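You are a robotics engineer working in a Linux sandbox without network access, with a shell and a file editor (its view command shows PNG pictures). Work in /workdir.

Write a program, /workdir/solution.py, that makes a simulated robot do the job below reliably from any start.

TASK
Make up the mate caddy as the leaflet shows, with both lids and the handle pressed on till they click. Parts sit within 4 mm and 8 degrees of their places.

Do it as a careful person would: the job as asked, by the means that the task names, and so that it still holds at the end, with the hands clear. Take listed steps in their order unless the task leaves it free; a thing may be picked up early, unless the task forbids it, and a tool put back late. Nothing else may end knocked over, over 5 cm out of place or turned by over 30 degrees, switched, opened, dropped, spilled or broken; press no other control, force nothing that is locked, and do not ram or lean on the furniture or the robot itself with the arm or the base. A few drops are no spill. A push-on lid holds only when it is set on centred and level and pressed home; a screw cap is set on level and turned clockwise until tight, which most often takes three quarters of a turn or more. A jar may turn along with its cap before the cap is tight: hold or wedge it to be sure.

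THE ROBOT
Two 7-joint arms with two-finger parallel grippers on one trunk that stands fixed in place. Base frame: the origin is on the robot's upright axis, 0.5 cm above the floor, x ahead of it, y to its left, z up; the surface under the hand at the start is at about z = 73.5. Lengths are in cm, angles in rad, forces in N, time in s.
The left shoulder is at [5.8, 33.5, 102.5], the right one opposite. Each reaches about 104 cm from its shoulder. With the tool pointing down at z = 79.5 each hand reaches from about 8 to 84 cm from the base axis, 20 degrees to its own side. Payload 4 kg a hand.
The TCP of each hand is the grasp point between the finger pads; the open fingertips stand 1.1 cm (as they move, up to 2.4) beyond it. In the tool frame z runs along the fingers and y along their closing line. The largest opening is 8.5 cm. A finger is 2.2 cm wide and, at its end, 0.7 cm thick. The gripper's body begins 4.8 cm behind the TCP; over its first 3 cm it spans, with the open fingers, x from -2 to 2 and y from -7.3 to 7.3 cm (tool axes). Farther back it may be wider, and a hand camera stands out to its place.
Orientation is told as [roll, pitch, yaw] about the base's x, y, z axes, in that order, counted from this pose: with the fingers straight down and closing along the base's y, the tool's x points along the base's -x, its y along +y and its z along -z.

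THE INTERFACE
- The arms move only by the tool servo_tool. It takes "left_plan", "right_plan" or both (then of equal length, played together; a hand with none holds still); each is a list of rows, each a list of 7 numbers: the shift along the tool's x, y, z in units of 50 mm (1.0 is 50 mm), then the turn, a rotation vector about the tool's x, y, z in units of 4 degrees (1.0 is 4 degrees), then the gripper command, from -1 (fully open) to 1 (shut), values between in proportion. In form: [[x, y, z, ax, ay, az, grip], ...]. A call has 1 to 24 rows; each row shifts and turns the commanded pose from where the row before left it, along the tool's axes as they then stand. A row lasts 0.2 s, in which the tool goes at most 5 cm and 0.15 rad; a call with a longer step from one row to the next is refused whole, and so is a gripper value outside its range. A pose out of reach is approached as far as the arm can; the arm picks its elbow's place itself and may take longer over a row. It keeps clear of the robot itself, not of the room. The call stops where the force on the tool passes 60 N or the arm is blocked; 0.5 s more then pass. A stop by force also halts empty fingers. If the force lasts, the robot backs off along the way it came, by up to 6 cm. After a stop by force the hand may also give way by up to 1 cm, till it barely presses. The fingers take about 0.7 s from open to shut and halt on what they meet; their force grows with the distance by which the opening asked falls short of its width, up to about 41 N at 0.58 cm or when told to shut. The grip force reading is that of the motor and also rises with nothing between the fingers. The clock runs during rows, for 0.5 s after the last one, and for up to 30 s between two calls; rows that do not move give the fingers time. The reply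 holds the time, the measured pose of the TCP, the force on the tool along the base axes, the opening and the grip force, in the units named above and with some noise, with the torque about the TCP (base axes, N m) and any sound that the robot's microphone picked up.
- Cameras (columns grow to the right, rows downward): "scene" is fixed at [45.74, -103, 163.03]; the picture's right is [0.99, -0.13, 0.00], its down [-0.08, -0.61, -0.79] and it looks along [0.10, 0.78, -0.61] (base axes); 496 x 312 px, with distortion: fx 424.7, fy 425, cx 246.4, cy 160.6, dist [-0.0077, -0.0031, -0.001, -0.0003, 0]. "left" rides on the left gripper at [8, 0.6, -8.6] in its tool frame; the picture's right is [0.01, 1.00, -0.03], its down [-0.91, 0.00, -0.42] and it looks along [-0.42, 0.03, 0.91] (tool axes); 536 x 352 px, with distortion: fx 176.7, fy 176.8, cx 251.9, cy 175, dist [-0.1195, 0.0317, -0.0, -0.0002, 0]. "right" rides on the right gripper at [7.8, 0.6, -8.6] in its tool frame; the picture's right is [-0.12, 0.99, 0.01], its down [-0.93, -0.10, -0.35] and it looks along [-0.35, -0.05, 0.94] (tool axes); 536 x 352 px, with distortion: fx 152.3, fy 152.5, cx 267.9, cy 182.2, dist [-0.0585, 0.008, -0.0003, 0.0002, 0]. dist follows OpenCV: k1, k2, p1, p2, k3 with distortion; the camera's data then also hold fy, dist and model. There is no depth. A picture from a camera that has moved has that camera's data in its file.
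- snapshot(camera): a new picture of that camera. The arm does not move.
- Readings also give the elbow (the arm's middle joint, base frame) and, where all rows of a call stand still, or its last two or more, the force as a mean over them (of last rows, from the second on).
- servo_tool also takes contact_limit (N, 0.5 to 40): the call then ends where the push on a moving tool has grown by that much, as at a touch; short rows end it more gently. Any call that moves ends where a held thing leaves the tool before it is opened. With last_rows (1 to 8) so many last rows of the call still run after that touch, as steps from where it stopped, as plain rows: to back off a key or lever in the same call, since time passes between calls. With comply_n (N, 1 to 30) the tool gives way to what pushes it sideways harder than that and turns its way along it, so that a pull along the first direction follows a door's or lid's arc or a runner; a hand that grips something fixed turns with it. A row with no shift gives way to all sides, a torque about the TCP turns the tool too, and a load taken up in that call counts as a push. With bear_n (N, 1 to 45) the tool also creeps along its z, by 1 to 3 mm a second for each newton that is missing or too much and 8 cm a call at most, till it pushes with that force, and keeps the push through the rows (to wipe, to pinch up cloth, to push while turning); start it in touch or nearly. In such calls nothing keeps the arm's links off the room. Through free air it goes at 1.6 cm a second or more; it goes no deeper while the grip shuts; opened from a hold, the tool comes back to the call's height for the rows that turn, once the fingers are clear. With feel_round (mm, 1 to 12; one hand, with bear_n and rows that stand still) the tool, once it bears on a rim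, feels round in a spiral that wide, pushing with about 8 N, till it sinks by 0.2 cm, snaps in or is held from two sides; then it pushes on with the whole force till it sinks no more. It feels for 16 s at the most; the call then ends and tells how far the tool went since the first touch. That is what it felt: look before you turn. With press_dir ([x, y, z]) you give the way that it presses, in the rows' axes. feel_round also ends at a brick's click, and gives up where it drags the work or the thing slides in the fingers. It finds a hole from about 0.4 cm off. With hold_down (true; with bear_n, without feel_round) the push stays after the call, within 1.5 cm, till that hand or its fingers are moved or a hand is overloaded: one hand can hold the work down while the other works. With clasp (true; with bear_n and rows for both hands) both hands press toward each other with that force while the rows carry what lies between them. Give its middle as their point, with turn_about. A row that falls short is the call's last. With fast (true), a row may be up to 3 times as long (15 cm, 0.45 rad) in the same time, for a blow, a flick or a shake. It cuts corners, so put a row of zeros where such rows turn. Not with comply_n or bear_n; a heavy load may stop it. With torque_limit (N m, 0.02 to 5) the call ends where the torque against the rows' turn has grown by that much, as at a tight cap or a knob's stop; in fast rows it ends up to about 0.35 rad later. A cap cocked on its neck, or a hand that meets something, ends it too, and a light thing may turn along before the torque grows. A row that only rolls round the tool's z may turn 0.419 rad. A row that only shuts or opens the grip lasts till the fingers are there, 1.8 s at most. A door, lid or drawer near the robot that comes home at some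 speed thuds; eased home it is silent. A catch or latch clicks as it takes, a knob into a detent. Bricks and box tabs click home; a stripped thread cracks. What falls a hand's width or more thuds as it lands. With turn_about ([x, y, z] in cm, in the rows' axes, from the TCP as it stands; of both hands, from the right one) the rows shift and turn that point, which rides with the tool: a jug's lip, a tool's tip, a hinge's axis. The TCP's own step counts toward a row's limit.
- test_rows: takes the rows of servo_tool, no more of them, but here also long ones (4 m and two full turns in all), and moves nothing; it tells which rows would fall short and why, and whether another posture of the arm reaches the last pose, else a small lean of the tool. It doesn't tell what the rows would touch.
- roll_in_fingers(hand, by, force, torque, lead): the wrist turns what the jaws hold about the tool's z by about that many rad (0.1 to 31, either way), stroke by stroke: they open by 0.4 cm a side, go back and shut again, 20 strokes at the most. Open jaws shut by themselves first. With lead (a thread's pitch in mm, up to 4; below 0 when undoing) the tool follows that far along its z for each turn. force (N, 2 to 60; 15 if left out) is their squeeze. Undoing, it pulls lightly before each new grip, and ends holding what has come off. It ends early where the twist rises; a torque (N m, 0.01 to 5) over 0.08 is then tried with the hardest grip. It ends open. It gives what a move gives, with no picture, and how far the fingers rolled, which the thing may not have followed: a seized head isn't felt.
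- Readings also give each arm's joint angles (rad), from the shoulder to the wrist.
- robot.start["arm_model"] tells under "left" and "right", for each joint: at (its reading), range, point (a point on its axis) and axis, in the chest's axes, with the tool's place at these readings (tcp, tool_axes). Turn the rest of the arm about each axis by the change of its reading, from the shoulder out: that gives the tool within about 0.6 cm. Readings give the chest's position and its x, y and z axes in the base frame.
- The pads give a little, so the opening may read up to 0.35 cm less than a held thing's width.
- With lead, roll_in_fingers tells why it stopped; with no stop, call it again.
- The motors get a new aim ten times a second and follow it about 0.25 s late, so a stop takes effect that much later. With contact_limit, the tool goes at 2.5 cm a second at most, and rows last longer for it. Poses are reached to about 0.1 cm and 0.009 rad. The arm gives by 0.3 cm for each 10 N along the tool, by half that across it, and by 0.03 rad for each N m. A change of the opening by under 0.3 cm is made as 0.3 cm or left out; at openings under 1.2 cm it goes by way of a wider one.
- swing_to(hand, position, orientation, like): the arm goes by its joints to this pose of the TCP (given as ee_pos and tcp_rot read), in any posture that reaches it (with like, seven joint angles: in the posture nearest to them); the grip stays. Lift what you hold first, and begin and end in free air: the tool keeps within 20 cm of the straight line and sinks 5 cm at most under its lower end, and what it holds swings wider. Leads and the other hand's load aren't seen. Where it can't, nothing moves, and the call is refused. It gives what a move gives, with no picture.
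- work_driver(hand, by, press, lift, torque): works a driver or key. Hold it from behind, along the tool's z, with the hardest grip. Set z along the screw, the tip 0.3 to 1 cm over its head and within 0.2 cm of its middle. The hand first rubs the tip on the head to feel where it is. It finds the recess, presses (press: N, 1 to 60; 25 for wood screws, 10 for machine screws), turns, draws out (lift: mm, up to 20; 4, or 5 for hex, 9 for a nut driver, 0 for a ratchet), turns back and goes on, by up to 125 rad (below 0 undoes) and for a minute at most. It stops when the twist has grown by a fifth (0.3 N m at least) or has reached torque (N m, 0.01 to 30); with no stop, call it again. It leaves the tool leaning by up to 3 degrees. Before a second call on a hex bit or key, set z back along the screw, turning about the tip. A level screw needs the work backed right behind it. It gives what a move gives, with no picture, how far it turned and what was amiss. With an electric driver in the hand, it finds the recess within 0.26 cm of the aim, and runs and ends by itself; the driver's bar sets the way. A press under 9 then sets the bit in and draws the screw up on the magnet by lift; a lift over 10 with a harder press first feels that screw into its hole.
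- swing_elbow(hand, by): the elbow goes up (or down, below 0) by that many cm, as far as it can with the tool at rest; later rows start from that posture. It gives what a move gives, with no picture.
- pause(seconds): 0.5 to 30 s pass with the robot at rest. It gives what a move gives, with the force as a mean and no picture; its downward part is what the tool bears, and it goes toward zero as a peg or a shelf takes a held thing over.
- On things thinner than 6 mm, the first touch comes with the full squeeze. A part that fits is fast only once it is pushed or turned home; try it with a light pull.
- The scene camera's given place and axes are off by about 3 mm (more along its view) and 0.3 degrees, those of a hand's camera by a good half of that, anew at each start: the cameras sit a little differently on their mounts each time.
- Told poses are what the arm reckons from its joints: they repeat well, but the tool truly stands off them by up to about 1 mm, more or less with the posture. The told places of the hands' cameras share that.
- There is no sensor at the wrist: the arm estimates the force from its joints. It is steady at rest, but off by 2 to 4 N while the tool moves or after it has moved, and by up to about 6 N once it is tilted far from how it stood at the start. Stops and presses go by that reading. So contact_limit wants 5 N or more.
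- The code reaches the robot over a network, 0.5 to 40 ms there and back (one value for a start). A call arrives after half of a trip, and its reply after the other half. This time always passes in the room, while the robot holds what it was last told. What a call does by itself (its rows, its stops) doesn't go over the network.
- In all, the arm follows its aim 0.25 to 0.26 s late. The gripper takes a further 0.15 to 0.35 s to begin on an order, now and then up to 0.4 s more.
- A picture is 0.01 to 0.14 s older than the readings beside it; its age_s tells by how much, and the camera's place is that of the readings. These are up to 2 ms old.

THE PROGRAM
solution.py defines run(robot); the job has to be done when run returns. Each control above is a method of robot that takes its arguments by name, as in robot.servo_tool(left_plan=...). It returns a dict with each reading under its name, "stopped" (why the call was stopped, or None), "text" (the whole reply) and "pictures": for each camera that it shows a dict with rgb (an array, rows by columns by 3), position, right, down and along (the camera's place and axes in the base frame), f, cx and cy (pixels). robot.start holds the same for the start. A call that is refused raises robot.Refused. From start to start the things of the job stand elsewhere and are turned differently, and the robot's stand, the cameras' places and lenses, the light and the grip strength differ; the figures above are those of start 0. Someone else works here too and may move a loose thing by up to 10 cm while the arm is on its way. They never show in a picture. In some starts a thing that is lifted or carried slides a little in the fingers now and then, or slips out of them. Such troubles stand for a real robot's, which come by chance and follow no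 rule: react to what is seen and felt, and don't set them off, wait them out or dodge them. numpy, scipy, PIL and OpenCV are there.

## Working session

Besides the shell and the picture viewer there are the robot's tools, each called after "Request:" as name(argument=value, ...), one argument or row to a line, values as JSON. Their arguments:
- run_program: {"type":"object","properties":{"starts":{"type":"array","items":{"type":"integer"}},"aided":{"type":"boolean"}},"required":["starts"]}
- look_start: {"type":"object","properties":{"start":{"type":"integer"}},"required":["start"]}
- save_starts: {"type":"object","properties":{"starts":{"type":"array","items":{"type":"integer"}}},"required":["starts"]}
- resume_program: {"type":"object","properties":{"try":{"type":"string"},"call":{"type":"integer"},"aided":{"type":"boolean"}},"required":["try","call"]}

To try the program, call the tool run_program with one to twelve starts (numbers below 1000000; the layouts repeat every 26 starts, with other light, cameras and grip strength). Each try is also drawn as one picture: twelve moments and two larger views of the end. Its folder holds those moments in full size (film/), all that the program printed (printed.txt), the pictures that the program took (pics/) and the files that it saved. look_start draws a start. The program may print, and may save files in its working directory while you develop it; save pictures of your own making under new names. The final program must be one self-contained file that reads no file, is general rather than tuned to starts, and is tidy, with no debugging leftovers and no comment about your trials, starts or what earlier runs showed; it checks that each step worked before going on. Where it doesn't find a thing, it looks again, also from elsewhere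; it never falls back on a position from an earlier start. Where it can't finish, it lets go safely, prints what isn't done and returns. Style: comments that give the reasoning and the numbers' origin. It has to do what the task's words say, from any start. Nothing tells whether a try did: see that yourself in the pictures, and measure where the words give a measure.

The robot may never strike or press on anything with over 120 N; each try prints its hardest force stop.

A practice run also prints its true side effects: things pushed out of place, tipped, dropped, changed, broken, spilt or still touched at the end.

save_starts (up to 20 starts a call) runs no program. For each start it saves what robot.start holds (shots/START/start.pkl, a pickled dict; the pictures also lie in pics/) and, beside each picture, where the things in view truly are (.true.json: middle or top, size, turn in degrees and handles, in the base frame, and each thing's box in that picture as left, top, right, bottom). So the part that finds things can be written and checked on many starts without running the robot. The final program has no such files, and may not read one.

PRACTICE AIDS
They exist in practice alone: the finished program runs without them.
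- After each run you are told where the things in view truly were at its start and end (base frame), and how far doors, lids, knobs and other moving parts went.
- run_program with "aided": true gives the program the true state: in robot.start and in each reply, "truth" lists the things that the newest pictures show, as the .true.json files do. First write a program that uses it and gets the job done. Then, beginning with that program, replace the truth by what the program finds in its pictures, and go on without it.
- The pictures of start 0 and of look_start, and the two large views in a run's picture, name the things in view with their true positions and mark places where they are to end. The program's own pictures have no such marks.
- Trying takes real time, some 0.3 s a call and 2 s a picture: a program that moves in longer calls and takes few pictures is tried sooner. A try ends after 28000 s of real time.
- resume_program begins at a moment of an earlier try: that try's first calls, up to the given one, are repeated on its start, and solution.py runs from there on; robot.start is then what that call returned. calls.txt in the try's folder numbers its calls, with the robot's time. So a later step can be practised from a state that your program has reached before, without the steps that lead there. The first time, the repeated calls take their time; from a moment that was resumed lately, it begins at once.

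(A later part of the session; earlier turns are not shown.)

```bash
cd /workdir/dev; cat src/f_job.py; cat devtail.py drop.py cfg.py build_dev.sh
```

```text
# ----------------------------------------------------------------------------
# The job
# ----------------------------------------------------------------------------

# Where the hands stop to look over the table (x, y to the arm's own side, z):
# first round, and those made while something is still missing.
ROUNDS = [[(40, 42, 103), (64, 42, 103), (64, 13, 103), (40, 13, 103)],
          [(52, 48, 100), (70, 28, 104), (52, 22, 100), (52, 2, 100)],
          [(34, 28, 100), (56, 34, 110), (70, 6, 104)]]
# How the aim is varied, in the box's axes, from one try at putting a part in to
# the next. The tightest fit, that of the handle's legs, has 0.12 cm to spare.
NUDGES = np.array([(0, 0, 0), (0, 0, 0), (0, 1, 0), (0, -1, 0), (1, 2, 0), (-1, -2, 0), (-1, 1, 0), (1, -1, 0)]) * 0.16
PRESSES = (12, 18, 25, 33, 40, 45)  # N; rising to the hardest that a push fit needs
TRIES = 10  # for each part


class Job:
    def __init__(self, robot):
        link = Link(robot)
        self.arms = [Arm(link, "left"), Arm(link, "right")]
        self.scene = Scene(link, self.arms)
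        self.planner = Planner(self.scene, self.arms)

    # --- getting about ---

    def other(self, arm):
        return self.arms[arm is self.arms[0]]

    def travel(self, arm, end):
        other = self.other(arm)
        for _ in range(3):
            route = self.planner.route(arm, end)
            if (length(offset(other.aim, other.home)[:3]) > 2 and end is not arm.home
                    and self.planner.gap_to_arm(arm, np.array(route), other) < (1 if other.load else 6)):
                if other.load:
                    raise Setback("the other arm is in the way")
                self.travel(other, other.home)
            done = arm.follow(route)
            if not done:
                arm.follow([arm.aim] * 3)  # if the fingers are empty, they have shut by then
            self.check_load(arm)
            arm.raise_elbow()
            if arm.twisted and not arm.load and end is not arm.home:
                self.travel(arm, arm.home)
            elif done:
                if end is arm.home:
                    arm.swing(end)
                return
        raise Setback("the arm didn't get there")

    @staticmethod
    def check_load(arm):
        if arm.load and arm.opening < 0.12:
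            arm.load = None
            raise Setback("it slipped out of the fingers")

    # --- looking ---

    def glance(self, arm):
        """The hand's picture and the scene's. Pictures lag, so stand still first."""
        arm.follow([arm.aim])
        self.check_load(arm)
        return [self.scene.picture(arm.side), self.scene.picture("scene")]

    def look_round(self, arm, target, count, distance=27):
        """Pictures of a point from that many sides, as far as the arm gets there."""
        other, views = self.other(arm), []
        arm.asked = FULL_OPENING
        for _ in range(count):
            with suppress(Setback):
                self.travel(arm, self.planner.viewpoint(arm, target, distance, views, other if other.load else None))
                arm.follow([arm.aim])
                views.append(self.scene.picture(arm.side))
        return views

    def look_closely(self, spot):
        views = []
        for arm in sorted(self.arms, key=lambda arm: length(arm.shoulder - spot)):
            views += self.look_round(arm, spot, 3 - len(views), 30)
        return views + [self.scene.picture("scene")]

    def make_round(self, stops):
        """From home and back. The hand leans outwards by as much as its camera looks back."""
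        views = []
        for arm in self.arms:
            for x, y, z in stops:
                arm.swing(pose((x, y * arm.mirror, z), tool_axes(np.pi, 26 * DEG)))
                arm.set_opening(FULL_OPENING)
                views.append(self.scene.picture(arm.side))
            arm.swing(arm.home)
        return views + [self.scene.picture("scene")]

    def survey(self):
        """Find everything; then gauge the cameras by close pictures of the box."""
        scene, views = self.scene, []
        for arm in self.arms:
            arm.go(shifted(arm.aim, max(105 - arm.aim[2, 3], 0) * UP), 4)
            arm.swing(arm.home)
        for stops in ROUNDS:
            if scene.missing():
                views += self.make_round(stops)
                scene.take_stock(views)
        missing = [thing.name for thing in scene.missing() if thing.name in STEPS or thing is scene.box]
        if missing:
            raise Setback("not found: " + ", ".join(missing))
        close = [view for arm in self.arms[::-1] for view in self.look_round(arm, scene.box.middle(), 4)]
        scene.calibrate(views + close)
        for thing in (scene.box, scene.plate):
            scene.check_ends(thing, views + close)

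    def find(self, thing):
        """Look for a thing that isn't where it was: round there, then everywhere.
        What is made out from afar has to stand up to a close look."""
        scene, last = self.scene, thing.pose
        below = thing.middle() + (scene.table - thing.bottom(last)) * UP
        for stops in (None, *ROUNDS):
            if stops:
                self.park()
            views = self.make_round(stops) if stops else self.look_closely(below)
            if scene.recover(thing, views, 90 if stops else 30):
                close = not stops and len(views) > 2 and length(thing.middle() - below) < 10
                if close or scene.recover(thing, self.look_closely(thing.middle()), 12):
                    return
            scene.move(thing, last)
        raise Setback(f"the {thing.name} can't be found")

    def watch(self, arm, thing):
        """Look till two looks in a row agree on where it is, since someone may
        be moving it just now. Whether it was seen."""
        for _ in range(8):
            before = thing.pose
            if not self.scene.review(self.glance(arm), thing):
                return False
            if thing.apart(thing.pose, before) < 0.5:
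                break
        return True

    # --- handling a part ---

    def take(self, part, plan):
        arm, grasp, step = plan.arm, plan.grasp, STEPS[part.name]
        arm.asked = min(grasp.width + step.spare, FULL_OPENING)
        planned = part.pose
        near = backed(planned @ grasp.tool, step.stand_off)
        for station in (arm.drawn_in(shifted(near, 8 * UP)), near):
            self.travel(arm, station)
            if not self.watch(arm, part):
                raise Setback("it isn't where it was")
            if part.apart(part.pose, planned) > 1.2:
                raise Setback("it has been moved", lost=False)
        aimed = part.pose
        tool = aimed @ grasp.tool
        arm.settle(backed(tool, step.stand_off - 1), within=0.15)
        if not arm.go(tool, 0.5, contact_limit=7):
            arm.go(backed(arm.aim, 0.08))
        # The plate may lie on a rib of its rest, which stops the tips early.
        blocked = (tool - arm.tool)[:3, 3] @ tool[:3, 2] > (1.0 if part.shape is PLATE else 0.5)
        self.watch(arm, part)
        if blocked or length((part.pose - aimed) @ grasp.tool[:, 3]) > 0.5:
            arm.go(backed(tool, step.stand_off), 1.0)
            raise Setback("the fingers met something" if blocked else "it has been moved", lost=blocked)
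        arm.set_opening(grasp.width + 0.3)
        arm.set_opening(0)
        if abs(arm.opening - grasp.width) > 0.55 or arm.opening < 0.12:
            arm.set_opening(max(arm.opening, grasp.width) + 1)
            arm.go(backed(tool, step.stand_off), 1.0)
            raise Setback("the fingers didn't get it")
        arm.load, arm.hold = part, inverse(arm.tool) @ part.pose
        arm.hold[1, 3] -= (arm.hold @ grasp.tool)[1, 3]  # the jaws have centred it
        arm.go(arm.drawn_in(shifted(arm.aim, self.planner.lift(arm) * UP)), 0.7)
        self.scene.inspect_load(arm, self.glance(arm))

    def release(self, arm):
        """Let go by degrees, since a sudden release from the full squeeze kicks
        a light thing aside, and draw the fingers off. If the part comes along,
        put it back and open wider. Gives the pictures from after that."""
        part, width, down = arm.load, arm.opening, arm.aim
        arm.load = None
        for extra in (-0.33, 0.0, 0.35):
            if width + extra > 0.3:
                arm.set_opening(width + extra)
        for extra in (1.0, 2.5, 5.5):
            if extra > 1:
                arm.go(down, 0.4, contact_limit=7)
            arm.set_opening(width + extra)
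            arm.go(backed(down, STEPS[part.name].stand_off), 1.0)
            views = self.glance(arm)
            if not self.scene.clings(part, arm, views):
                break
        return views

    def set_down(self, arm, spot):
        """Put the load on the table at that spot; with None, on whatever is below."""
        part = arm.load
        if spot is not None:
            self.travel(arm, arm.drawn_in(shifted(spot @ inverse(arm.hold), 4 * UP)))
            self.scene.inspect_load(arm, self.glance(arm))
            arm.go(shifted(spot @ inverse(arm.hold), 1.0 * UP), 1.0)
        arm.go(shifted(arm.aim, (self.scene.table - 0.3 - part.bottom(part.pose)) * UP), 0.3, contact_limit=6)
        self.release(arm)

    def line_up(self, arm, helped):
        """See afresh how the part sits in the fingers and where its seat is. One
        camera tells depth poorly, so in doubt the other hand looks on from the side."""
        scene, part, helper = self.scene, arm.load, self.other(arm)
        views = []
        if helped:
            views = self.look_round(helper, part.pose[:3, 3], 2, 30)
            self.travel(helper, helper.home)
        views += self.glance(arm)
        sure = scene.inspect_load(arm, views) & scene.review(views, scene.box)
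        if STEPS[part.name].guide:
            scene.inspect(scene.things[STEPS[part.name].guide], views)
        if not sure and not helped:
            self.line_up(arm, True)

    def insert(self, arm, spin):
        """Put the load into its seat, turned there by `spin`, and press it home."""
        part = arm.load
        step = STEPS[part.name]
        entry = step.entry * part.scale
        ends = np.array([part.shape.low, part.shape.high]) * EX * part.scale

        def tool_at(height, nudge=np.zeros(3)):
            return self.planner.seat(part) @ pose(nudge + height * UP) @ spin @ inverse(arm.hold)

        arm.heard = ""
        self.travel(arm, arm.drawn_in(tool_at(entry + HOVER + 2.5)))  # it may have slid down on the way
        self.line_up(arm, False)
        for attempt, nudge in enumerate(NUDGES):
            for look in range(4):
                hover = tool_at(entry + HOVER)
                if not self.planner.can_put(arm, tool_at(0)):
                    raise Setback("it can't go in as it is held")
                if length(offset(hover, arm.aim)[:2]) > 4:
                    self.travel(arm, hover)
                arm.go(hover, 1.0)
                self.line_up(arm, attempt in (1, 4) and look == 0)
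                if part.apart(part.pose, tool_at(entry + HOVER) @ arm.hold) < 0.6:
                    break
            arm.settle(tool_at(entry + HOVER / 2, nudge), apply(arm.hold, ends), 0.1)
            arm.go(tool_at(-0.4, nudge), 0.4, contact_limit=8)
            self.check_load(arm)
            # What clicks stops a little short till it is pressed; on a rim it stops far higher.
            is_in = (arm.tool - tool_at(0))[2, 3] < (0.5 * entry if step.clicks else 0.45)
            if is_in and (not step.clicks or self.press(arm)):
                return
            if "snap" in arm.heard:
                return
            arm.go(shifted(arm.aim, (tool_at(entry + HOVER) - arm.aim)[2, 3] * UP), 1.0)
        raise Setback("it won't go in")

    def press(self, arm):
        """Press straight down, ever harder, till it clicks. Whether it did."""
        for force in PRESSES:
            if "snap" not in arm.heard:
                self.check_load(arm)
                arm.follow([arm.aim] * 4, bear_n=force, press_dir=(arm.aim[:3, :3].T @ -UP).tolist())
        return "snap" in arm.heard

    def in_place(self, part, views):
        """Whether it is seen within the task's 4 mm and 8 degrees of its place."""
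        place = self.planner.place(part)
        return (self.scene.inspect(part, views) and lean(part.pose) < 8 * DEG
                and length(part.middle() - part.middle(place)) < 0.4)

    def fit_part(self, part):
        failed = []
        for _ in range(TRIES):
            plan = None
            try:
                plan = self.planner.plan(part, failed)
                spin = inverse(self.planner.seat(part)) @ plan.goal
                self.take(part, plan)
                if not plan.final:
                    self.set_down(plan.arm, plan.goal)
                    continue
                self.insert(plan.arm, spin)
                for look in (partial(self.release, plan.arm), partial(self.look_closely, part.middle())):
                    views = look()
                    self.scene.track(self.scene.box, views)
                    if self.in_place(part, views):
                        part.seated = True
                        return
                raise Setback("it doesn't sit as it should")
            except Setback as setback:
                print(f"{part.name}: {setback}")
                self.empty_hands()
                if setback.lost:
                    failed += [plan] * bool(plan)
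                    self.find(part)
        raise Setback(f"gave up on the {part.name}")

    def empty_hands(self):
        for arm in self.arms:
            if arm.load:
                with suppress(Setback):
                    self.set_down(arm, self.planner.refuge(arm))
            if arm.load:
                self.set_down(arm, None)

    def park(self):
        for arm in sorted(self.arms, key=lambda arm: length(arm.aim[:3, 3] - arm.home[:3, 3])):
            with suppress(Setback):
                self.travel(arm, arm.home)

    def work(self):
        parts = [self.scene.things[name] for name in STEPS]
        try:
            self.survey()
            for part in parts:
                self.fit_part(part)
            views = self.look_closely(self.scene.box.middle() + 4 * UP)
            self.scene.track(self.scene.box, views)
            for part in parts:
                if part.shape is not TIN:  # a closed tin is where its lid is
                    part.seated = self.in_place(part, views)
        except Setback as setback:
            print(setback)
        self.empty_hands()
        self.park()
        undone = [part.name for part in parts if not part.seated]
        print("Not done: " + ", ".join(undone) if undone else "The caddy is made up.")


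def run(robot):
    Job(robot).work()

# ======================= development only =======================
import pickle, time, traceback, sys
def true_scale(T): return (T['mate caddy box']['size'][0]+T['caddy handle']['size'][0]+T['well plate']['size'][0])/(27.6+26.7+23.06)
SH={'mate caddy box':BOX,'well plate':PLATE,'yerba tin':TIN,'sugar tin':TIN,'yerba tin lid':LID,'sugar tin lid':LID,'mate gourd':GOURD,'bombilla':BOMBILLA,'caddy handle':HANDLE,'parts board':BOARD,'leaflet':LEAFLET}
def true_pose(t,sc,table=None,T=None):
    R=turn(UP*t['yaw']*DEG)
    if t['name']=='leaflet': return pose([*t['centre'][:2],t['foot_top_z'][0]],R)@pose((0,-t['size'][1]/2,0))
    return pose(np.array(t['centre'])-R@SH[t['name']].middle*sc,R)
class Spy:
    def __init__(s,r):
        s.r=r; s.start=r.start; s.Refused=r.Refused; s.T={}; s.n=0; s.last=r.start; s.log=[]; s.job=s.part=s.phase=None; s.t0=time.time(); s.fresh=set()
        s.note(r.start,'start',{}); s.log.append(dict(n=0,name='start',reply=r.start,T=dict(s.T)))
    def note(s,rep,name,kw):
        if name!='snapshot': s.fresh=set()
        for t in rep.get('truth') or []:
            o=s.T.get(t['name']); s.T[t['name']]=t; s.fresh.add(t['name'])
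            held=[a for a in (s.job.arms if s.job else []) if a.load and a.load.name==t['name']]
            if o and not held and (length(np.subtract(o['centre'],t['centre']))>.25 or abs(o['tilt']-t['tilt'])>2):
                print(f'      MOVED {t["name"]}',o['centre'],o['yaw'],o['tilt'],'->',t['centre'],t['yaw'],t['tilt'])
    def __getattr__(s,name):
        def f(**kw):
            try: rep=getattr(s.r,name)(**kw)
            except s.r.Refused as e:
                print('REFUSED',name,e); raise
            s.n+=1
            if name not in('snapshot','test_rows'):
                s.last=rep; sd=kw.get('hand') or ('left' if 'left_plan' in kw else 'right')
                extra=[l for l in rep['text'].split('\n') if not l.startswith(('left_','right_','chest','clock','left joints allow','right joints allow'))]
                print(f'   #{s.n} {rep["clock"]} {name[:7]} {sd[0]} n={len(kw.get(sd+"_plan",[]))}',*[f'{k[:4]}={v}' for k,v in kw.items() if k in('contact_limit','bear_n','feel_round')],rep[sd+'_ee_pos'],'F',rep[sd+'_ft_force'],'w',rep[sd+'_grip_width'],'q',np.round(rep[sd+'_joint angles'],1).tolist(),' | '.join(extra)[:260].replace('the force on the tool changed by as much as was asked; the commanded pose now lies on the row\'s line, as far along as the tool got','TOUCH'))
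            s.note(rep,name,kw)
            if name=='snapshot':
                sc=s.job.scene
                s.log.append(dict(n=s.n,name=kw['camera'],reply=rep,readings={k:v for k,v in s.last.items() if k not in('pictures','truth','text')},T=dict(s.T),fresh=set(s.fresh),part=s.part,phase=s.phase,
                  loads={a.side:(a.load.name,a.hold) for a in s.job.arms if a.load},poses={n:(t.pose,t.scale,t.seated) for n,t in sc.things.items()},trims={k:c.trim.copy() for k,c in sc.cameras.items()},table=sc.table,edges=sc.edges,rest=sc.rest.pose))
            return {k:v for k,v in rep.items() if k!='truth'}
        return f
def wrap(obj,name,after=None,before=None):
    f=getattr(obj,name)
    def g(*a,**k):
        if before: before(*a,**k)
        t=time.process_time(); r=f(*a,**k)
        if after: after(r,time.process_time()-t,*a,**k)
        return r
    setattr(obj,name,g)
def meddle(job,spy): pass
def run(robot):
    np.set_printoptions(precision=2,suppress=True,linewidth=200)
    spy=Spy(robot); job=spy.job=Job(spy); S=job.scene; sups=[]; old={}
    def ph(p,get):
        def g(*a,**k): spy.phase=p; spy.part=get(*a).name; print('==',p,spy.part)
        return g
    wrap(job,'take',before=ph('take',lambda p,pl:p)); wrap(job,'insert',before=ph('insert',lambda a,s:a.load)); wrap(job,'set_down',before=ph('set_down',lambda a,s:a.load)); wrap(job,'find',before=ph('find',lambda p:p))
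    def verr(t):
        if t.name not in spy.fresh: return f'at {t.middle()} lean {lean(t.pose)/DEG:.1f}'
        T=spy.T[t.name]; e=t.middle()-T['centre']; y=(np.arctan2(t.pose[1,0],t.pose[0,0])/DEG-T['yaw']+90)%180-90
        return f'err {e} lean {lean(t.pose)/DEG:.1f}/{T["tilt"]}'+('' if t.round else f' dyaw {y:.1f}')+(' BIGERR' if length(e)>.35 else '')
    wrap(S,'fit',lambda r,t,*a,**k:sups.append(r))
    def pre(t): sups.clear(); old[0]=t.pose
    def post(tag,t,r,cpu,show=True):
        d=t.apart(t.pose,old[0])
        if show or d>0 or len(sups)>1: print(f'      {tag} [{len(spy.log)-1}] {t.name}: {"" if r else "UNSEEN "}{sups[0].support:.2f}({sups[0].count})'+(f'/{max(sups[1:]).support:.2f}' if len(sups)>1 else '')+f' d {d:.2f}',verr(t),f'cpu {cpu:.1f}')
    wrap(S,'track',lambda r,c,t,v,cl=True:post('track' if cl else 'side',t,r,c,cl),lambda t,*a:pre(t))
    wrap(S,'inspect',lambda r,c,t,*a:post('insp',t,r,c),lambda t,*a:pre(t))
    wrap(S,'recover',lambda r,c,t,*a:post('RECOVER',t,r,c),lambda t,*a:pre(t))
    wrap(S,'inspect_load',lambda r,c,a,v:post('load',a.load,r,c),lambda a,v:pre(a.load))
    wrap(S,'clings',lambda r,c,t,*a:print('      CLINGS' if r else '      free',f'{sups[0].support:.2f}/{sups[1].support:.2f}'),lambda t,*a:pre(t))
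    def result(r,c,t,v):
        T=spy.T; name=t.name; b=S.box.pose; out=f'RESULT {name} {r} seen {(t.middle()-t.middle(job.planner.place(t)))@b[:3,:3]} {lean(t.pose)/DEG:.1f}'
        if name in T:
            b=true_pose(T['mate caddy box'],spy.sc); u=T[name]
            out+=f' true {apply(inverse(b),u["centre"])-(SH[name].middle+STEPS[name].seat)*spy.sc} {u["tilt"]}'
        print(out)
    wrap(job,'in_place',result)
    def surveyed(*a):
        if spy.T: spy.sc=true_scale(spy.T)
        print('SURVEY table',round(S.table,2),'scale',round(S.box.scale,3))
        for t in S.known(S.rest): print('   stock',t.name,verr(t).replace('BIGERR','') if t.shape in(LEAFLET,BOARD) else verr(t))
    wrap(job,'survey',surveyed)
    wrap(job.planner,'plan',lambda p,t,part,*a:print('PLAN',part.name,p.arm.side,[k if isinstance(k,str) else round(float(k),2) for k in p.grasp.kind],'lean',round(180-lean(part.pose@p.grasp.tool)/DEG),round(180-lean(p.goal@p.grasp.tool)/DEG),'cost',round(p.cost,2),'final',p.final,'' if p.final else f'to {p.goal[:3,3]} {lean(p.goal)/DEG:.0f}','cpu',round(t,1)))
    meddle(job,spy)
    try: job.work()
    except Exception: traceback.print_exc(file=sys.stdout)
    pickle.dump(spy.log,open('log.pkl','wb'))
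    print('END real',round(time.time()-spy.t0),'cpu',round(time.process_time()))
    print(' '*2500)

def meddle(job,spy):
    rng=np.random.default_rng(int(sum(spy.start['left_ee_pos'])*1000+spy.start['pictures']['left']['f']*10)+SEED)
    todo={str(n):rng.uniform(*WHERE) for n in rng.choice(NAMES,COUNT,replace=False)}
    print('MEDDLE',{k:round(v,2) for k,v in todo.items()})
    for arm in job.arms:
        def follow(poses,arm=arm,f=arm.follow,**o):
            if arm.load and arm.load.name in todo and spy.phase=='insert' and len(poses)>3 and not o:
                k=int(todo.pop(arm.load.name)*len(poses)); f(poses[:max(1,k-2)])
                print('MEDDLE drop',arm.load.name,'height',round(arm.load.bottom(arm.load.pose)-job.scene.table,1),'box',job.scene.box.own(arm.load.middle()))
                arm.asked=arm.opening+(1.0 if arm.load.shape is not PLATE else 1.5); f((poses[max(1,k-2):]+poses[-1:]*3)[:3]); f([arm.aim]*2); arm.set_opening(0)
                return False
            return f(poses,**o)
        arm.follow=follow
SEED=0; WHERE=(.35,1.0); NAMES=list(STEPS); COUNT=3; TRIES=5
cd /workdir/dev; cat src/*.py devtail.py "$@" > ../solution.py; python -c "import ast;ast.parse(open('../solution.py').read())"
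```

```bash
cd /workdir; cat dev/sum.py dev/lab.py dev/v3.py dev/v4.py dev/ed.py; sed -n '/SURVEY/,$p' runs/021_start13/printed.txt | cut -c1-220 | head -90
```

```text
import sys,glob,re
for d in sorted(glob.glob(f'/workdir/runs/{sys.argv[1]}_*')):
    L=open(d+'/printed.txt').read().split('\n'); out=[]; cur=None; tries={}
    worst=(0,'')
    for l in L:
        if l.startswith('== insert'): cur=l[10:]
        if 'cont=8' in l: tries[cur]=tries.get(cur,0)+1
        if 'MOVED' in l:
            a,b=[eval(x) for x in re.findall(r'\[[^\]]*\]',l)]
            if max(abs(x-y) for x,y in zip(a,b))>.8: out.append(l)
        elif re.search(r'BIGERR|CLINGS|UNSEEN|RESULT.*False|REFUSED|Traceback|Error|^Not done|^[a-z][a-z ]+: |^gave|^the |== set_down|RECOVER|MEDDLE',l) and not ('side [' in l and 'd 0.00' in l and 'BIGERR' not in l): out.append(l)
        elif re.search('thud|left the tool|blocked|passe',l): out.append(l[:28]+' … '+l[l.rindex(']')+1:])
    R={}
    for l in L:
        if l.startswith('RESULT') and 'true [' in l:
            v=[float(x) for x in l.split('true [')[1].split(']')[0].split()]; R[l[7:].split(' True')[0].split(' False')[0]]=round(sum(x*x for x in v)**.5,2)
    print('###',d.split('/')[-1],[l for l in L if l.startswith(('END','The caddy'))],{k:v for k,v in tries.items() if v>1},{k:v for k,v in R.items() if v>.26})
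    n=int(sys.argv[2]) if len(sys.argv)>2 else 12
    for l in out[:n]: print('  ',re.sub(' +',' ',l)[:150])
    if len(out)>n: print('   ...',len(out))
import sys,pickle,glob,time,types,os
sys.path.insert(0,'/workdir/dev')
from mont import *
for _f in sorted(glob.glob('/workdir/dev/src/*.py')): exec(compile(open(_f).read(),_f,'exec'))
exec(open('/workdir/dev/devtail.py').read().split('class Spy')[0])
np.set_printoptions(precision=2,suppress=True,linewidth=200)
class Rec:
    def __init__(s,d):
        if isinstance(d,int): d=sorted(glob.glob(f'/workdir/runs/01[2367]_start{d}'))[-1]
        elif not d.startswith('/'): d='/workdir/runs/'+d
        s.L=pickle.load(open(d+'/log.pkl','rb'))
        s.link=Link(types.SimpleNamespace(start=s.L[0]['reply'])); s.arms=[Arm(s.link,'left'),Arm(s.link,'right')]
        s.cams={n:Camera(*((.17,.003) if n!='scene' else (.4,.006))) for n in('left','right','scene')}
        s.T=s.L[9]['T']; s.sc=true_scale(s.T); s.table=s.T['mate caddy box']['foot_top_z'][0]
    def view(s,i):
        e=s.L[i]; s.link.readings=e['readings']
        return View(s.cams[e['name']],e['reply']['pictures'][e['name']],np.vstack([a.balls() for a in s.arms]),e.get('table',73.8))
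def base(v,S=2):
    im=gam(cv2.resize(np.clip(v.rgb,0,255).astype(np.uint8)[:,:,::-1],None,fx=S,fy=S,interpolation=cv2.INTER_CUBIC))
    m=cv2.resize(np.isfinite(v.arm_range).astype(np.uint8)*(v.arm_range<1e9),None,fx=2*S,fy=2*S,interpolation=cv2.INTER_NEAREST)
    cv2.drawContours(im,cv2.findContours(m,cv2.RETR_LIST,cv2.CHAIN_APPROX_NONE)[0],-1,(255,0,255),1)
    return im
def base(v,S=2):
    im=gam(cv2.resize(np.clip(v.rgb,0,255).astype(np.uint8)[:,:,::-1],None,fx=S,fy=S,interpolation=cv2.INTER_CUBIC))
    return im
def draw(v,things,S=2,blockers=None,im=None):
    if im is None: im=base(v,S)
    for t in things:
        for m in match(t,[v],FINE,things if blockers is None else blockers):
            for p,f in zip(v.project(m.points)[0],m.found()):
                cv2.circle(im,tuple((((p+.5)*S-.5)*16).astype(int).tolist()),16 if S>1 else 8,(0,255,0) if f>.25 else (0,0,255),-1,cv2.LINE_AA,4)
    return im
def crop(v,t,im,S,size=420):
    p,ok=v.project(t.skin(t.pose)); p=np.clip(p,0,v.size); lo,hi=p.min(0),p.max(0); c=(lo+hi)/2; h=(hi-lo).max()*.58
    k=size/(2*h*S); M=np.array([[k,0,size/2-k*c[0]*S],[0,k,size/2-k*c[1]*S]]); return cv2.warpAffine(im,M,(size,size),flags=cv2.INTER_AREA)
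def zoom(v,t,blockers,size=420,also=()):
    p,ok=v.project(t.skin(t.pose)); p=np.clip(p,0,v.size); lo,hi=p.min(0),p.max(0); c=(lo+hi)/2; k=size/(max((hi-lo).max(),10)*1.2)
    M=np.array([[k,0,size/2-k*c[0]],[0,k,size/2-k*c[1]]]); im=gam(cv2.warpAffine(np.clip(v.rgb,0,255).astype(np.uint8)[:,:,::-1].copy(),M,(size,size),flags=cv2.INTER_CUBIC))
    for u in (t,*also):
      for m in match(u,[v],FINE,blockers):
        for p,f in zip(v.project(m.points)[0],m.found()):
            cv2.circle(im,tuple(((M@np.r_[p,1])*16).astype(int).tolist()),14,(0,255,0) if f>.25 else (0,0,255),-1,cv2.LINE_AA,4)
    return im
def true_things(r,T):
    out={}
    for n,sh in SH.items():
        if n in T and n!='leaflet':
            t=Thing(n,sh); t.scale=r.sc; t.pose=true_pose(T[n],r.sc); out[n]=t
    return out
def calibrated(st):
    r=Rec(st); TT=true_things(r,r.T); V=[r.view(i) for i in range(1,14)]
    for n,t in TT.items():
        s=fit(t,V,Belief(t.pose,1,(.2,.2,.2) if n=='well plate' else (1e-4,1e-4,.2)),blockers=list(TT.values())); t.pose=s.pose; t.sup=s.support
    calibrate([t for n,t in TT.items() if n!='parts board'],V)
    return r,TT,V

def scene_at(r,i):
    e=r.L[i]; S=Scene(r.link,r.arms); S.cameras=r.cams
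    for k,t in e['trims'].items(): r.cams[k].trim=t.copy()
    for n,(p,sc,se) in e['poses'].items(): t=S.things[n]; t.pose,t.scale,t.seated=p,sc,se
    S.table,S.edges,S.rest.pose=e['table'],e['edges'],e['rest']
    r.link.readings=e['readings']
    for a in r.arms:
        a.aim=a.tool; a.load=None
        if a.side in e['loads']: a.load,a.hold=S.things[e['loads'][a.side][0]],e['loads'][a.side][1]
    return S
from lab import *
# usage: run name idx...
r=Rec(sys.argv[1]); ims=[]
for i in map(int,sys.argv[3:]):
    S=scene_at(r,i); v=r.view(i); t=S.things[sys.argv[2]]
    ims.append(zoom(v,t,S.known(S.rest)))
while len(ims)%3: ims.append(ims[0]*0)
cv2.imwrite('/tmp/a.png',np.vstack([np.hstack(ims[k:k+3]) for k in range(0,len(ims),3)]))
from lab import *
# usage: size (run:name:idx,idx..)...   plain crops
ims=[]; sz=int(sys.argv[1]); cols=1280//sz
for a in sys.argv[2:]:
  d,n,I=a.split(':'); r=Rec(d)
  for i in map(int,I.split(',')):
    S=scene_at(r,i); v=r.view(i); c=np.array(r.L[i]['T'][n]['centre']); t=S.things[n]
    p=v.project(c[None])[0][0]; k=sz/(1.2*length(t.shape.high-t.shape.low)*v.focal[0]/apply(v.back,c)[2])
    M=np.array([[k,0,sz/2-k*p[0]],[0,k,sz/2-k*p[1]]]); im=cv2.warpAffine(np.asarray(r.L[i]['reply']['pictures'][r.L[i]['name']]['rgb'],np.uint8)[:,:,::-1].copy(),M,(sz,sz),flags=cv2.INTER_CUBIC)
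    cv2.putText(im,f'{d[9:]}:{i}',(3,12),0,.4,(255,255,0)); ims.append(im)
while len(ims)%cols: ims.append(ims[0]*0)
cv2.imwrite('/tmp/a.png',np.vstack([np.hstack(ims[k:k+cols]) for k in range(0,len(ims),cols)]))
def sub(f,a,b,n=1):
    f='/workdir/dev/'+f; s=open(f).read(); assert a in s,(f,a[:80]); assert n==0 or s.count(a)==n,(f,s.count(a),a[:80]); open(f,'w').write(s.replace(a,b))
def between(f,a,b,new):
    f='/workdir/dev/'+f; s=open(f).read(); i=s.index(a); j=s.index(b,i) if b else len(s); open(f,'w').write(s[:i]+new+s[j:])
SURVEY table 74.42 scale 0.981
   stock yerba tin err [ 0.05 -0.05 -0.02] lean 0.0/0
   stock mate caddy box err [-0.03 -0.08 -0.03] lean 0.0/0 dyaw -0.5
   stock mate gourd err [ 0.03 -0.05  0.03] lean 0.0/0
   stock parts board err [ 0.01  0.14 -0.07] lean 0.0/0 dyaw -0.1
   stock leaflet at [ 96.54 -31.88  86.84] lean 0.0
   stock well plate err [ 0.   -0.07  0.02] lean 6.1/6 dyaw -0.5
   stock sugar tin err [ 0.08 -0.04 -0.04] lean 0.0/0
   stock yerba tin lid err [-0.04  0.    0.09] lean 0.0/0
   stock sugar tin lid err [ 0.01 -0.04  0.12] lean 0.0/0
   stock caddy handle err [-0.08  0.01  0.06] lean 0.0/0 dyaw -0.4
   stock bombilla err [-0.01 -0.02  0.05] lean 0.0/0
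PLAN well plate right [58.0] lean 31 30 cost 3.96 final True  cpu 0.0
== take well plate
   #64 165.5 servo_t r n=24 [61.47, -19.84, 97.44] F [-1.0, -0.3, -0.9] w 3.2 q [0.2, 0.5, -0.2, 1.5, 0.4, 0.8, -0.8] 
   #65 169.2 servo_t r n=12 [80.76, 2.65, 89.72] F [0.9, -0.4, -1.2] w 3.2 q [0.5, 1.2, -0.1, 0.5, 0.5, 1.1, -1.0] 
   #66 170.6 servo_t r n=1 [80.75, 2.66, 89.6] F [1.4, 0.9, -1.2] w 3.2 q [0.5, 1.2, -0.1, 0.5, 0.5, 1.1, -1.0] 
      track [19] well plate: 0.46(645)/0.46 d 0.17 err [-0.06 -0.02  0.13] lean 5.9/6 dyaw -0.5 cpu 0.4
   #69 173.1 servo_t r n=5 [80.65, 2.77, 81.47] F [1.3, -0.8, -1.3] w 3.2 q [0.6, 1.2, -0.1, 0.6, 0.5, 0.9, -1.1] 
   #70 173.8 servo_t r n=1 [80.66, 2.75, 81.51] F [1.4, -1.0, -1.5] w 3.2 q [0.6, 1.2, -0.1, 0.6, 0.5, 0.9, -1.1] 
      track [21] well plate: 0.45(552)/0.45 d 0.06 err [-0.04 -0.05  0.11] lean 6.0/6 dyaw -0.6 cpu 0.4
   #73 175.2 servo_t r n=1 [81.19, 2.67, 80.82] F [-0.3, 0.4, -0.4] w 3.2 q [0.5, 1.3, -0.1, 0.6, 0.5, 0.9, -1.1] 
   #74 177.8 servo_t r n=9 cont=7 [83.25, 2.44, 78.36] F [-0.3, -0.3, -1.3] w 3.2 q [0.5, 1.4, -0.1, 0.4, 0.5, 1.0, -1.1] stopped in row 9 (right hand): TOUCH
      MOVED well plate [85.0, 5.3, 75.9] -107.0 6 -> [85.5, 5.3, 75.9] -108.0 6
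      MOVED ribbed rest [85.0, 5.3, 75.4] -107.0 0 -> [85.6, 5.3, 75.4] -107.0 0
   #75 178.5 servo_t r n=1 [83.24, 2.46, 78.36] F [-0.1, 0.1, -1.5] w 3.2 q [0.5, 1.4, -0.1, 0.4, 0.5, 1.0, -1.1] 
   #76 179.2 servo_t r n=1 [83.24, 2.47, 78.36] F [-0.1, 0.1, -1.6] w 3.2 q [0.5, 1.4, -0.1, 0.4, 0.5, 1.0, -1.1] 
      track [23] well plate: 0.39(457)/0.39 d 0.60 err [-0.02 -0.04  0.09] lean 6.0/6 dyaw 0.1 cpu 0.3
   #79 180.6 servo_t r n=1 [83.23, 2.47, 78.36] F [-0.5, 0.4, -2.2] w 3.2 q [0.5, 1.4, -0.1, 0.4, 0.5, 1.0, -1.1] 
      track [25] well plate: 0.44(459)/0.44 d 0.02 err [-0.03 -0.02  0.08] lean 6.0/6 dyaw 0.1 cpu 0.3
   #82 182.7 servo_t r n=5 [80.64, 2.69, 81.57] F [1.5, 0.4, -1.4] w 3.2 q [0.6, 1.2, -0.0, 0.6, 0.5, 0.9, -1.1] 
well plate: it has been moved
PLAN well plate right [68.0] lean 40 40 cost 5.9 final True  cpu 0.6
== take well plate
   #83 188.7 servo_t r n=24 [80.61, 3.01, 96.8] F [1.7, -0.5, -1.3] w 3.2 q [0.6, 1.1, -0.2, 0.5, 0.7, 1.2, 0.9] 
   #84 191.8 servo_t r n=13 [80.51, 3.0, 88.84] F [1.0, -0.9, -0.9] w 3.2 q [0.5, 1.1, -0.3, 0.7, 1.0, 1.0, 1.7] 
   #85 192.5 servo_t r n=1 [80.51, 2.99, 88.83] F [0.5, -0.8, -1.5] w 3.2 q [0.5, 1.1, -0.3, 0.7, 1.0, 1.0, 1.7] 
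      track [27] well plate: 0.43(690)/0.43 d 0.09 err [ 0.04 -0.02  0.1 ] lean 6.0/6 dyaw 0.2 cpu 0.4
   #88 194.6 servo_t r n=4 [80.46, 3.1, 80.95] F [0.8, 0.0, -1.6] w 3.2 q [0.6, 1.2, -0.2, 0.8, 1.0, 0.8, 1.6] 
   #89 195.3 servo_t r n=1 [80.49, 3.09, 80.91] F [0.2, 0.2, -1.3] w 3.2 q [0.6, 1.2, -0.2, 0.8, 1.0, 0.8, 1.6] 
      track [29] well plate: 0.42(602)/0.42 d 0.07 err [ 0.04 -0.02  0.1 ] lean 6.1/6 dyaw 0.5 cpu 0.4
   #92 196.9 servo_t r n=2 [81.15, 2.96, 80.1] F [0.0, 0.6, -1.3] w 3.2 q [0.5, 1.2, -0.2, 0.8, 1.0, 0.8, 1.7] 
   #93 199.2 servo_t r n=8 cont=7 [83.39, 2.61, 78.27] F [0.2, 0.2, -0.3] w 3.2 q [0.5, 1.3, -0.2, 0.6, 1.0, 0.8, 1.7] stopped in row 8 (right hand): TOUCH
      MOVED well plate [85.5, 5.3, 75.9] -108.0 6 -> [86.2, 5.2, 75.9] -107.0 6
      MOVED ribbed rest [85.6, 5.3, 75.4] -107.0 0 -> [86.2, 5.3, 75.4] -108.0 0
   #94 199.9 servo_t r n=1 [83.39, 2.64, 78.27] F [0.4, 0.1, -0.7] w 3.2 q [0.5, 1.3, -0.2, 0.6, 1.0, 0.8, 1.7] 
   #95 200.6 servo_t r n=1 [83.37, 2.64, 78.28] F [0.5, 0.3, -1.2] w 3.2 q [0.5, 1.3, -0.2, 0.6, 1.0, 0.8, 1.7] 
      track [31] well plate: 0.43(525)/0.43 d 0.69 err [-0.08  0.08  0.11] lean 5.9/6 dyaw -0.5 cpu 0.4
   #98 202.0 servo_t r n=1 [83.38, 2.64, 78.28] F [0.1, 0.7, -1.2] w 3.2 q [0.5, 1.3, -0.2, 0.6, 1.0, 0.8, 1.7] 
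      track [33] well plate: 0.43(526)/0.43 d 0.03 err [-0.07  0.08  0.1 ] lean 5.9/6 dyaw -0.5 cpu 0.4
   #101 204.0 servo_t r n=4 [80.54, 2.99, 80.95] F [1.0, 0.6, -1.6] w 3.2 q [0.6, 1.2, -0.2, 0.8, 1.0, 0.8, 1.6] 
well plate: the fingers met something
== find well plate
   #102 209.4 servo_t r n=24 [42.09, -42.2, 97.73] F [0.8, 1.0, -1.3] w 3.2 q [-0.4, 0.1, -0.1, 2.0, -0.0, 0.8, 1.2] 
   #103 212.3 servo_t r n=12 [22.97, -64.94, 101.51] F [0.5, 0.8, -0.5] w 3.2 q [-0.8, 0.2, 0.3, 1.8, -0.1, 1.2, 1.1] 
   #104 213.7 swing_t r n=0 [22.98, -64.94, 101.51] F [0.1, 0.3, -0.1] w 3.2 q [-1.0, 0.2, 0.1, 1.8, -0.0, 1.2, 1.1] 
   #105 219.0 servo_t l n=24 [66.82, 5.42, 114.02] F [-0.2, 0.8, 0.2] w 8.51 q [0.0, 0.5, -0.6, 1.2, 0.2, 0.9, 2.7] 
   #106 222.3 servo_t l n=14 [81.63, 14.97, 94.03] F [0.1, 0.3, 0.2] w 8.51 q [-0.0, 1.1, -0.4, 0.6, -0.0, 1.1, 2.0] 
   #107 223.1 servo_t l n=1 [81.62, 15.02, 93.96] F [-0.4, 0.1, -0.2] w 8.51 q [-0.0, 1.1, -0.4, 0.6, -0.0, 1.1, 2.0] 
   #109 227.4 servo_t l n=19 [74.6, 0.87, 92.72] F [0.3, 0.3, 1.8] w 8.51 q [0.7, 0.9, 0.1, 1.1, 0.7, 0.9, 2.1] 
   #110 228.2 servo_t l n=1 [74.6, 0.78, 92.72] F [0.2, 0.3, 1.6] w 8.51 q [0.7, 0.9, 0.1, 1.1, 0.7, 0.9, 2.1] 
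   #112 233.5 servo_t l n=24 [77.33, 14.28, 98.74] F [-1.0, 0.2, 0.3] w 8.51 q [-0.1, 0.8, -0.3, 1.1, -0.4, 0.8, 1.2] 
   #113 236.8 servo_t l n=13 [78.81, 21.52, 87.1] F [-2.0, 0.7, -0.2] w 8.51 q [-0.3, 1.2, -0.3, 0.9, -0.8, 1.1, 0.6] 
   #114 237.5 servo_t l n=1 [78.78, 21.49, 87.06] F [-2.2, 0.7, -0.2] w 8.51 q [-0.3, 1.2, -0.3, 0.9, -0.8, 1.1, 0.6] 
      RECOVER [37] well plate: 0.44(1500)/0.44 d 0.11 err [-0.07 -0.    0.04] lean 5.9/6 dyaw -0.5 cpu 4.0
PLAN well plate right [66.0] lean 40 40 cost 6.05 final True  cpu 0.7
== take well plate
   #117 247.8 servo_t l n=24 [32.63, 57.45, 99.77] F [0.8, 0.7, -0.7] w 8.51 q [-0.8, 0.2, 0.1, 1.8, -0.2, 1.2, 0.9] 
   #118 249.3 servo_t l n=5 [23.03, 65.09, 101.57] F [-0.1, -1.0, 0.1] w 8.51 q [-0.9, 0.2, 0.2, 1.8, -0.0, 1.2, 1.1] 
   #119 250.4 swing_t l n=0 [23.06, 65.05, 101.47] F [0.4, -0.7, 0.5] w 8.51 q [-1.0, 0.2, 0.1, 1.8, -0.0, 1.2, 1.1] 
   #120 255.7 servo_t r n=24 [61.95, -19.75, 97.89] F [0.5, -2.2, -2.0] w 3.2 q [0.2, 0.4, -0.2, 1.6, 0.5, 0.7, -1.0] 
   #121 259.3 servo_t r n=12 [81.32, 2.94, 88.97] F [0.5, 0.0, -1.6] w 3.2 q [0.6, 1.1, -0.0, 0.7, 0.7, 0.9, -1.3] 
   #122 260.8 servo_t r n=1 [81.21, 2.97, 88.83] F [0.1, -0.5, -1.6] w 3.2 q [0.6, 1.1, -0.0, 0.7, 0.7, 0.9, -1.3] 
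      track [39] well plate: 0.45(624)/0.45 d 0.12 err [-0.1   0.02  0.14] lean 5.8/6 dyaw -0.6 cpu 0.4
   #125 263.1 servo_t r n=5 [81.2, 3.02, 80.81] F [0.6, 0.3, -0.5] w 3.2 q [0.6, 1.2, 0.0, 0.8, 0.7, 0.8, -1.4] 
   #126 263.8 servo_t r n=1 [81.22, 2.99, 80.9] F [0.7, 0.2, -0.4] w 3.2 q [0.6, 1.2, 0.0, 0.8, 0.7, 0.8, -1.4] 
      track [41] well plate: 0.41(568)/0.41 d 0.10 err [-0.13 -0.    0.08] lean 5.7/6 dyaw -0.5 cpu 0.4
   #129 265.2 servo_t r n=1 [81.84, 2.84, 80.15] F [0.8, -0.1, -1.8] w 3.2 q [0.6, 1.2, 0.0, 0.7, 0.7, 0.8, -1.4] 
   #130 267.4 servo_t r n=8 cont=7 [84.07, 2.57, 78.26] F [1.4, -0.8, -0.7] w 3.2 q [0.6, 1.3, 0.0, 0.6, 0.7, 0.8, -1.3] stopped in row 8 (right hand): TOUCH
      MOVED well plate [86.3, 5.2, 75.9] -107.0 6 -> [86.9, 5.2, 75.9] -108.0 6
      MOVED ribbed rest [86.2, 5.3, 75.4] -108.0 0 -> [86.8, 5.3, 75.4] -108.0 0
   #131 268.1 servo_t r n=1 [83.96, 2.61, 78.27] F [1.8, -0.6, -1.1] w 3.2 q [0.6, 1.3, 0.0, 0.6, 0.7, 0.8, -1.3] 
   #132 268.8 servo_t r n=1 [83.96, 2.61, 78.27] F [1.7, -0.2, -1.3] w 3.2 q [0.6, 1.3, 0.0, 0.6, 0.7, 0.8, -1.3] 
      track [43] well plate: 0.45(479)/0.45 d 0.67 err [-0.06 -0.07  0.08] lean 5.9/6 dyaw 0.0 cpu 0.4
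   #135 270.3 servo_t r n=1 [83.97, 2.6, 78.27] F [1.6, -0.3, -1.5] w 3.2 q [0.6, 1.3, 0.0, 0.6, 0.7, 0.8, -1.3] 
      track [45] well plate: 0.44(480)/0.44 d 0.01 err [-0.06 -0.07  0.08] lean 5.9/6 dyaw -0.0 cpu 0.4
   #138 272.3 servo_t r n=4 [81.19, 2.96, 80.96] F [0.8, 0.2, -1.9] w 3.2 q [0.6, 1.2, 0.0, 0.8, 0.7, 0.8, -1.4] 
well plate: the fingers met something
== find well plate
   #139 277.7 servo_t r n=24 [42.3, -42.21, 97.84] F [0.1, 0.4, -0.9] w 3.2 q [-0.5, 0.1, -0.2, 2.0, 0.0, 0.8, 0.1] 
```

```bash
cd /workdir; python - <<'E'
import json,glob
for s in range(26):
    T={}
    for f in glob.glob(f'shots/{s}/pics/*.true.json'):
        d=json.load(open(f))
        for t in (d if isinstance(d,list) else d.get('things',d)):
            T[t['name']]=t
    p,r=T.get('well plate'),T.get('ribbed rest')
    if p and r: print(s,p['centre'],p['yaw'],p['tilt'],p['foot_top_z'],'|',r['centre'],r['yaw'],r['size'],r['foot_top_z'])
E
for d in runs/019_* runs/020_*; do echo $d $(grep -m1 'PLAN well plate' $d/printed.txt) $(grep -m1 'cont=7' $d/printed.txt | grep -o 'n=[0-9]*\|stopped.*' | tr '\n' ' ' | cut -c1-40); grep -m1 'MOVED well plate' $d/printed.txt; done
```

```text
3 [66.1, -2.2, 75.6] -135.0 0 [75.3, 75.9] | [65.6, -2.4, 74.4] -136.0 [15.4, 6.0, 1.7] [73.6, 75.3]
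6 [75.0, 8.5, 76.5] -84.0 0 [76.2, 76.8] | [74.9, 8.0, 75.3] -99.0 [16.6, 6.5, 1.8] [74.4, 76.2]
7 [79.0, 0.7, 76.0] -115.0 6 [74.4, 77.7] | [78.0, 0.8, 75.3] -106.0 [15.1, 5.9, 1.9] [74.4, 76.3]
11 [71.4, 34.0, 75.9] 105.0 0 [75.6, 76.2] | [70.9, 34.2, 74.7] -93.0 [16.4, 6.4, 1.8] [73.9, 75.6]
13 [85.0, 5.3, 75.9] -107.0 6 [74.4, 77.4] | [85.0, 5.3, 75.4] -107.0 [14.2, 5.5, 1.8] [74.4, 76.3]
14 [70.3, 8.9, 76.0] 99.0 0 [75.7, 76.3] | [70.2, 9.4, 74.8] -102.0 [15.9, 6.2, 1.9] [73.8, 75.7]
20 [65.5, 23.0, 75.4] 49.0 0 [75.1, 75.7] | [65.2, 23.0, 74.3] -104.0 [15.4, 6.0, 1.7] [73.4, 75.1]
24 [81.2, 6.6, 75.1] -75.0 0 [74.8, 75.4] | [81.1, 6.3, 73.9] -79.0 [16.3, 6.4, 1.7] [73.1, 74.8]
runs/019_start16 PLAN well plate left [38.0] lean 0 0 cost 0.83 final True cpu 0.0 n=8
      MOVED well plate [68.4, 2.8, 78.5] -134.0 0 -> [68.6, 3.1, 78.6] -134.0 0
runs/019_start17 PLAN well plate left [42.0] lean 12 10 cost 0.34 final True cpu 0.0 n=9
      MOVED well plate [58.7, -8.1, 77.6] -89.0 0 -> [58.4, -8.1, 77.6] -89.0 0
runs/019_start28 PLAN well plate left [2.0] lean 6 0 cost 0.38 final True cpu 0.0 n=9
runs/019_start8 PLAN well plate left [38.0] lean 0 0 cost 0.19 final True cpu 0.0 n=9
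      MOVED well plate [49.5, 11.4, 78.7] -33.0 0 -> [49.3, 11.2, 78.7] -33.0 0
runs/020_start0 PLAN well plate left [44.0] lean 10 10 cost 1.63 final True cpu 0.0 n=9
runs/020_start1 PLAN well plate left [38.0] lean 0 0 cost 0.09 final True cpu 0.0 n=9
runs/020_start10 PLAN well plate left [36.0] lean 0 0 cost 0.21 final True cpu 0.0 n=9
runs/020_start11 PLAN well plate left [45.0] lean 10 10 cost 2.94 final True cpu 0.0 n=9
runs/020_start12 PLAN well plate left [50.0] lean 20 20 cost 1.83 final True cpu 0.0 n=9
runs/020_start2 PLAN well plate left [2.0] lean 6 0 cost 0.38 final True cpu 0.0 n=8
runs/020_start3 PLAN well plate right [36.0] lean 0 0 cost 0.42 final True cpu 0.0 n=9
runs/020_start4 PLAN well plate left [42.0] lean 12 10 cost 0.34 final True cpu 0.0 n=8
      MOVED well plate [62.9, 8.8, 78.2] -83.0 0 -> [62.3, 8.6, 78.2] -83.0 0
runs/020_start5 PLAN well plate left [50.0] lean 20 20 cost 1.35 final True cpu 0.0 n=9
runs/020_start6 PLAN well plate right [22.0] lean 30 30 cost 3.49 final True cpu 0.0 n=9
      MOVED well plate [74.3, -20.8, 78.1] 4.0 0 -> [74.2, -21.2, 78.1] 4.0 0
runs/020_start7 PLAN well plate left [50.0] lean 20 20 cost 1.56 final True cpu 0.0 n=9
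      MOVED well plate [79.0, 0.7, 76.0] -115.0 6 -> [79.2, 0.5, 76.0] -115.0 6
runs/020_start9 PLAN well plate left [50.0] lean 20 20 cost 2.43 final True cpu 0.0 n=8
```

```bash
cd /workdir; python - <<'E'
import pickle,glob
seen=set()
for d in sorted(glob.glob('runs/019_*')+glob.glob('runs/020_*')+glob.glob('runs/021_*'),key=lambda d:int(d.split('start')[1])):
    try: L=pickle.load(open(d+'/log.pkl','rb'))
    except Exception as e: print(d,e); continue
    T=L[17]['T']; p,r=T.get('well plate'),T.get('ribbed rest')
    tb=T['mate caddy box']['foot_top_z'][0]
    print(d[5:],p['centre'],p['yaw'],p['tilt'],[round(x-tb,1) for x in p['foot_top_z']],'|',r and (r['centre'],r['yaw'],r['size']), [k for k in T if k not in seen]); seen|=set(T)
E
```

```text
020_start0 [67.2, 41.0, 75.5] 87.0 0 [1.7, 2.3] | ([67.5, 41.1, 74.3], -77.0, [16.1, 6.3, 1.7]) ['mate caddy box', 'well plate', 'yerba tin', 'sugar tin', 'mate gourd', 'bombilla', 'yerba tin lid', 'sugar tin lid', 'caddy handle', 'ribbed rest', 'leaflet', 'parts board']
020_start1 [76.1, 32.2, 76.4] -107.0 0 [1.7, 2.3] | ([76.6, 32.4, 75.2], -99.0, [16.2, 6.3, 1.7]) []
020_start2 [73.2, 23.0, 75.0] -52.0 6 [0.0, 3.0] | ([73.3, 23.0, 74.4], -52.0, [15.3, 6.0, 1.8]) []
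020_start3 [66.1, -2.2, 75.6] -135.0 0 [1.7, 2.3] | ([65.6, -2.4, 74.4], -136.0, [15.4, 6.0, 1.7]) []
020_start4 [75.9, 30.0, 75.9] -87.0 6 [0.0, 3.0] | ([75.9, 30.0, 75.3], -87.0, [14.5, 5.6, 1.8]) []
020_start5 [81.3, 16.9, 75.1] -104.0 0 [1.8, 2.3] | ([80.8, 17.2, 74.0], -123.0, [16.6, 6.5, 1.8]) []
020_start6 [75.0, 8.5, 76.5] -84.0 0 [1.8, 2.4] | ([74.9, 8.0, 75.3], -99.0, [16.6, 6.5, 1.8]) []
020_start7 [79.0, 0.7, 76.0] -115.0 6 [0.0, 3.3] | ([78.0, 0.8, 75.3], -106.0, [15.1, 5.9, 1.9]) []
019_start8 [72.5, 32.4, 77.2] -90.0 0 [1.9, 2.5] | ([72.3, 31.9, 75.9], -80.0, [15.3, 6.0, 1.9]) []
020_start9 [89.2, 26.7, 76.5] -112.0 0 [1.7, 2.3] | ([89.0, 26.3, 75.4], -112.0, [16.6, 6.5, 1.8]) []
020_start10 [75.0, 29.1, 75.9] 111.0 0 [1.9, 2.5] | ([75.1, 29.6, 74.6], -58.0, [15.2, 5.9, 1.9]) []
020_start11 [71.4, 34.0, 75.9] 105.0 0 [1.7, 2.3] | ([70.9, 34.2, 74.7], -93.0, [16.4, 6.4, 1.8]) []
020_start12 [86.8, 20.7, 75.1] -107.0 0 [1.7, 2.3] | ([86.4, 20.6, 73.9], -107.0, [15.0, 5.9, 1.7]) []
021_start13 [85.0, 5.3, 75.9] -107.0 6 [0.0, 3.0] | ([85.0, 5.3, 75.4], -107.0, [14.2, 5.5, 1.8]) []
021_start14 [70.3, 8.9, 76.0] 99.0 0 [1.9, 2.5] | ([70.2, 9.4, 74.8], -102.0, [15.9, 6.2, 1.9]) []
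021_start15 [73.8, 20.9, 76.5] -101.0 6 [0.0, 3.3] | ([74.1, 20.2, 75.8], -104.0, [15.1, 5.9, 1.9]) []
019_start16 [71.0, 32.8, 76.9] 63.0 0 [1.7, 2.3] | ([71.1, 33.1, 75.8], -105.0, [15.8, 6.2, 1.7]) []
019_start17 [77.4, 20.5, 75.3] -84.0 6 [0.0, 3.0] | ([77.4, 20.5, 74.8], -84.0, [14.5, 5.6, 1.9]) []
021_start18 [81.4, 15.6, 75.0] -94.0 2 [0.0, 1.5] | ([84.9, 12.2, 75.2], -135.0, [14.5, 5.6, 1.7]) []
021_start19 [72.8, 37.2, 76.3] 98.0 0 [1.7, 2.3] | ([72.9, 36.7, 75.1], -71.0, [16.6, 6.5, 1.8]) []
021_start20 [65.5, 23.0, 75.4] 49.0 0 [1.7, 2.3] | ([65.2, 23.0, 74.3], -104.0, [15.4, 6.0, 1.7]) []
021_start21 [72.6, 36.6, 77.0] -100.0 0 [1.9, 2.5] | ([72.9, 36.4, 75.7], -94.0, [16.6, 6.4, 1.9]) []
021_start22 [79.7, 15.1, 76.2] 80.0 0 [1.8, 2.3] | ([79.6, 15.4, 75.0], -102.0, [15.2, 5.9, 1.7]) []
021_start23 [86.9, 17.4, 75.6] -111.0 6 [0.0, 3.0] | ([86.9, 17.4, 75.0], -111.0, [14.7, 5.7, 1.8]) []
021_start24 [81.2, 6.6, 75.1] -75.0 0 [1.7, 2.3] | ([81.1, 6.3, 73.9], -79.0, [16.3, 6.4, 1.7]) []
021_start25 [87.5, -2.6, 75.0] -72.0 6 [0.0, 2.9] | ([87.5, -2.6, 74.5], -72.0, [14.3, 5.6, 1.8]) []
021_start26 [67.2, 41.0, 75.5] 87.0 0 [1.7, 2.3] | ([67.5, 41.1, 74.3], -77.0, [16.1, 6.3, 1.7]) []
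019_start28 [73.2, 23.0, 75.0] -52.0 6 [0.0, 3.0] | ([73.3, 23.0, 74.4], -52.0, [15.3, 6.0, 1.8]) []
```

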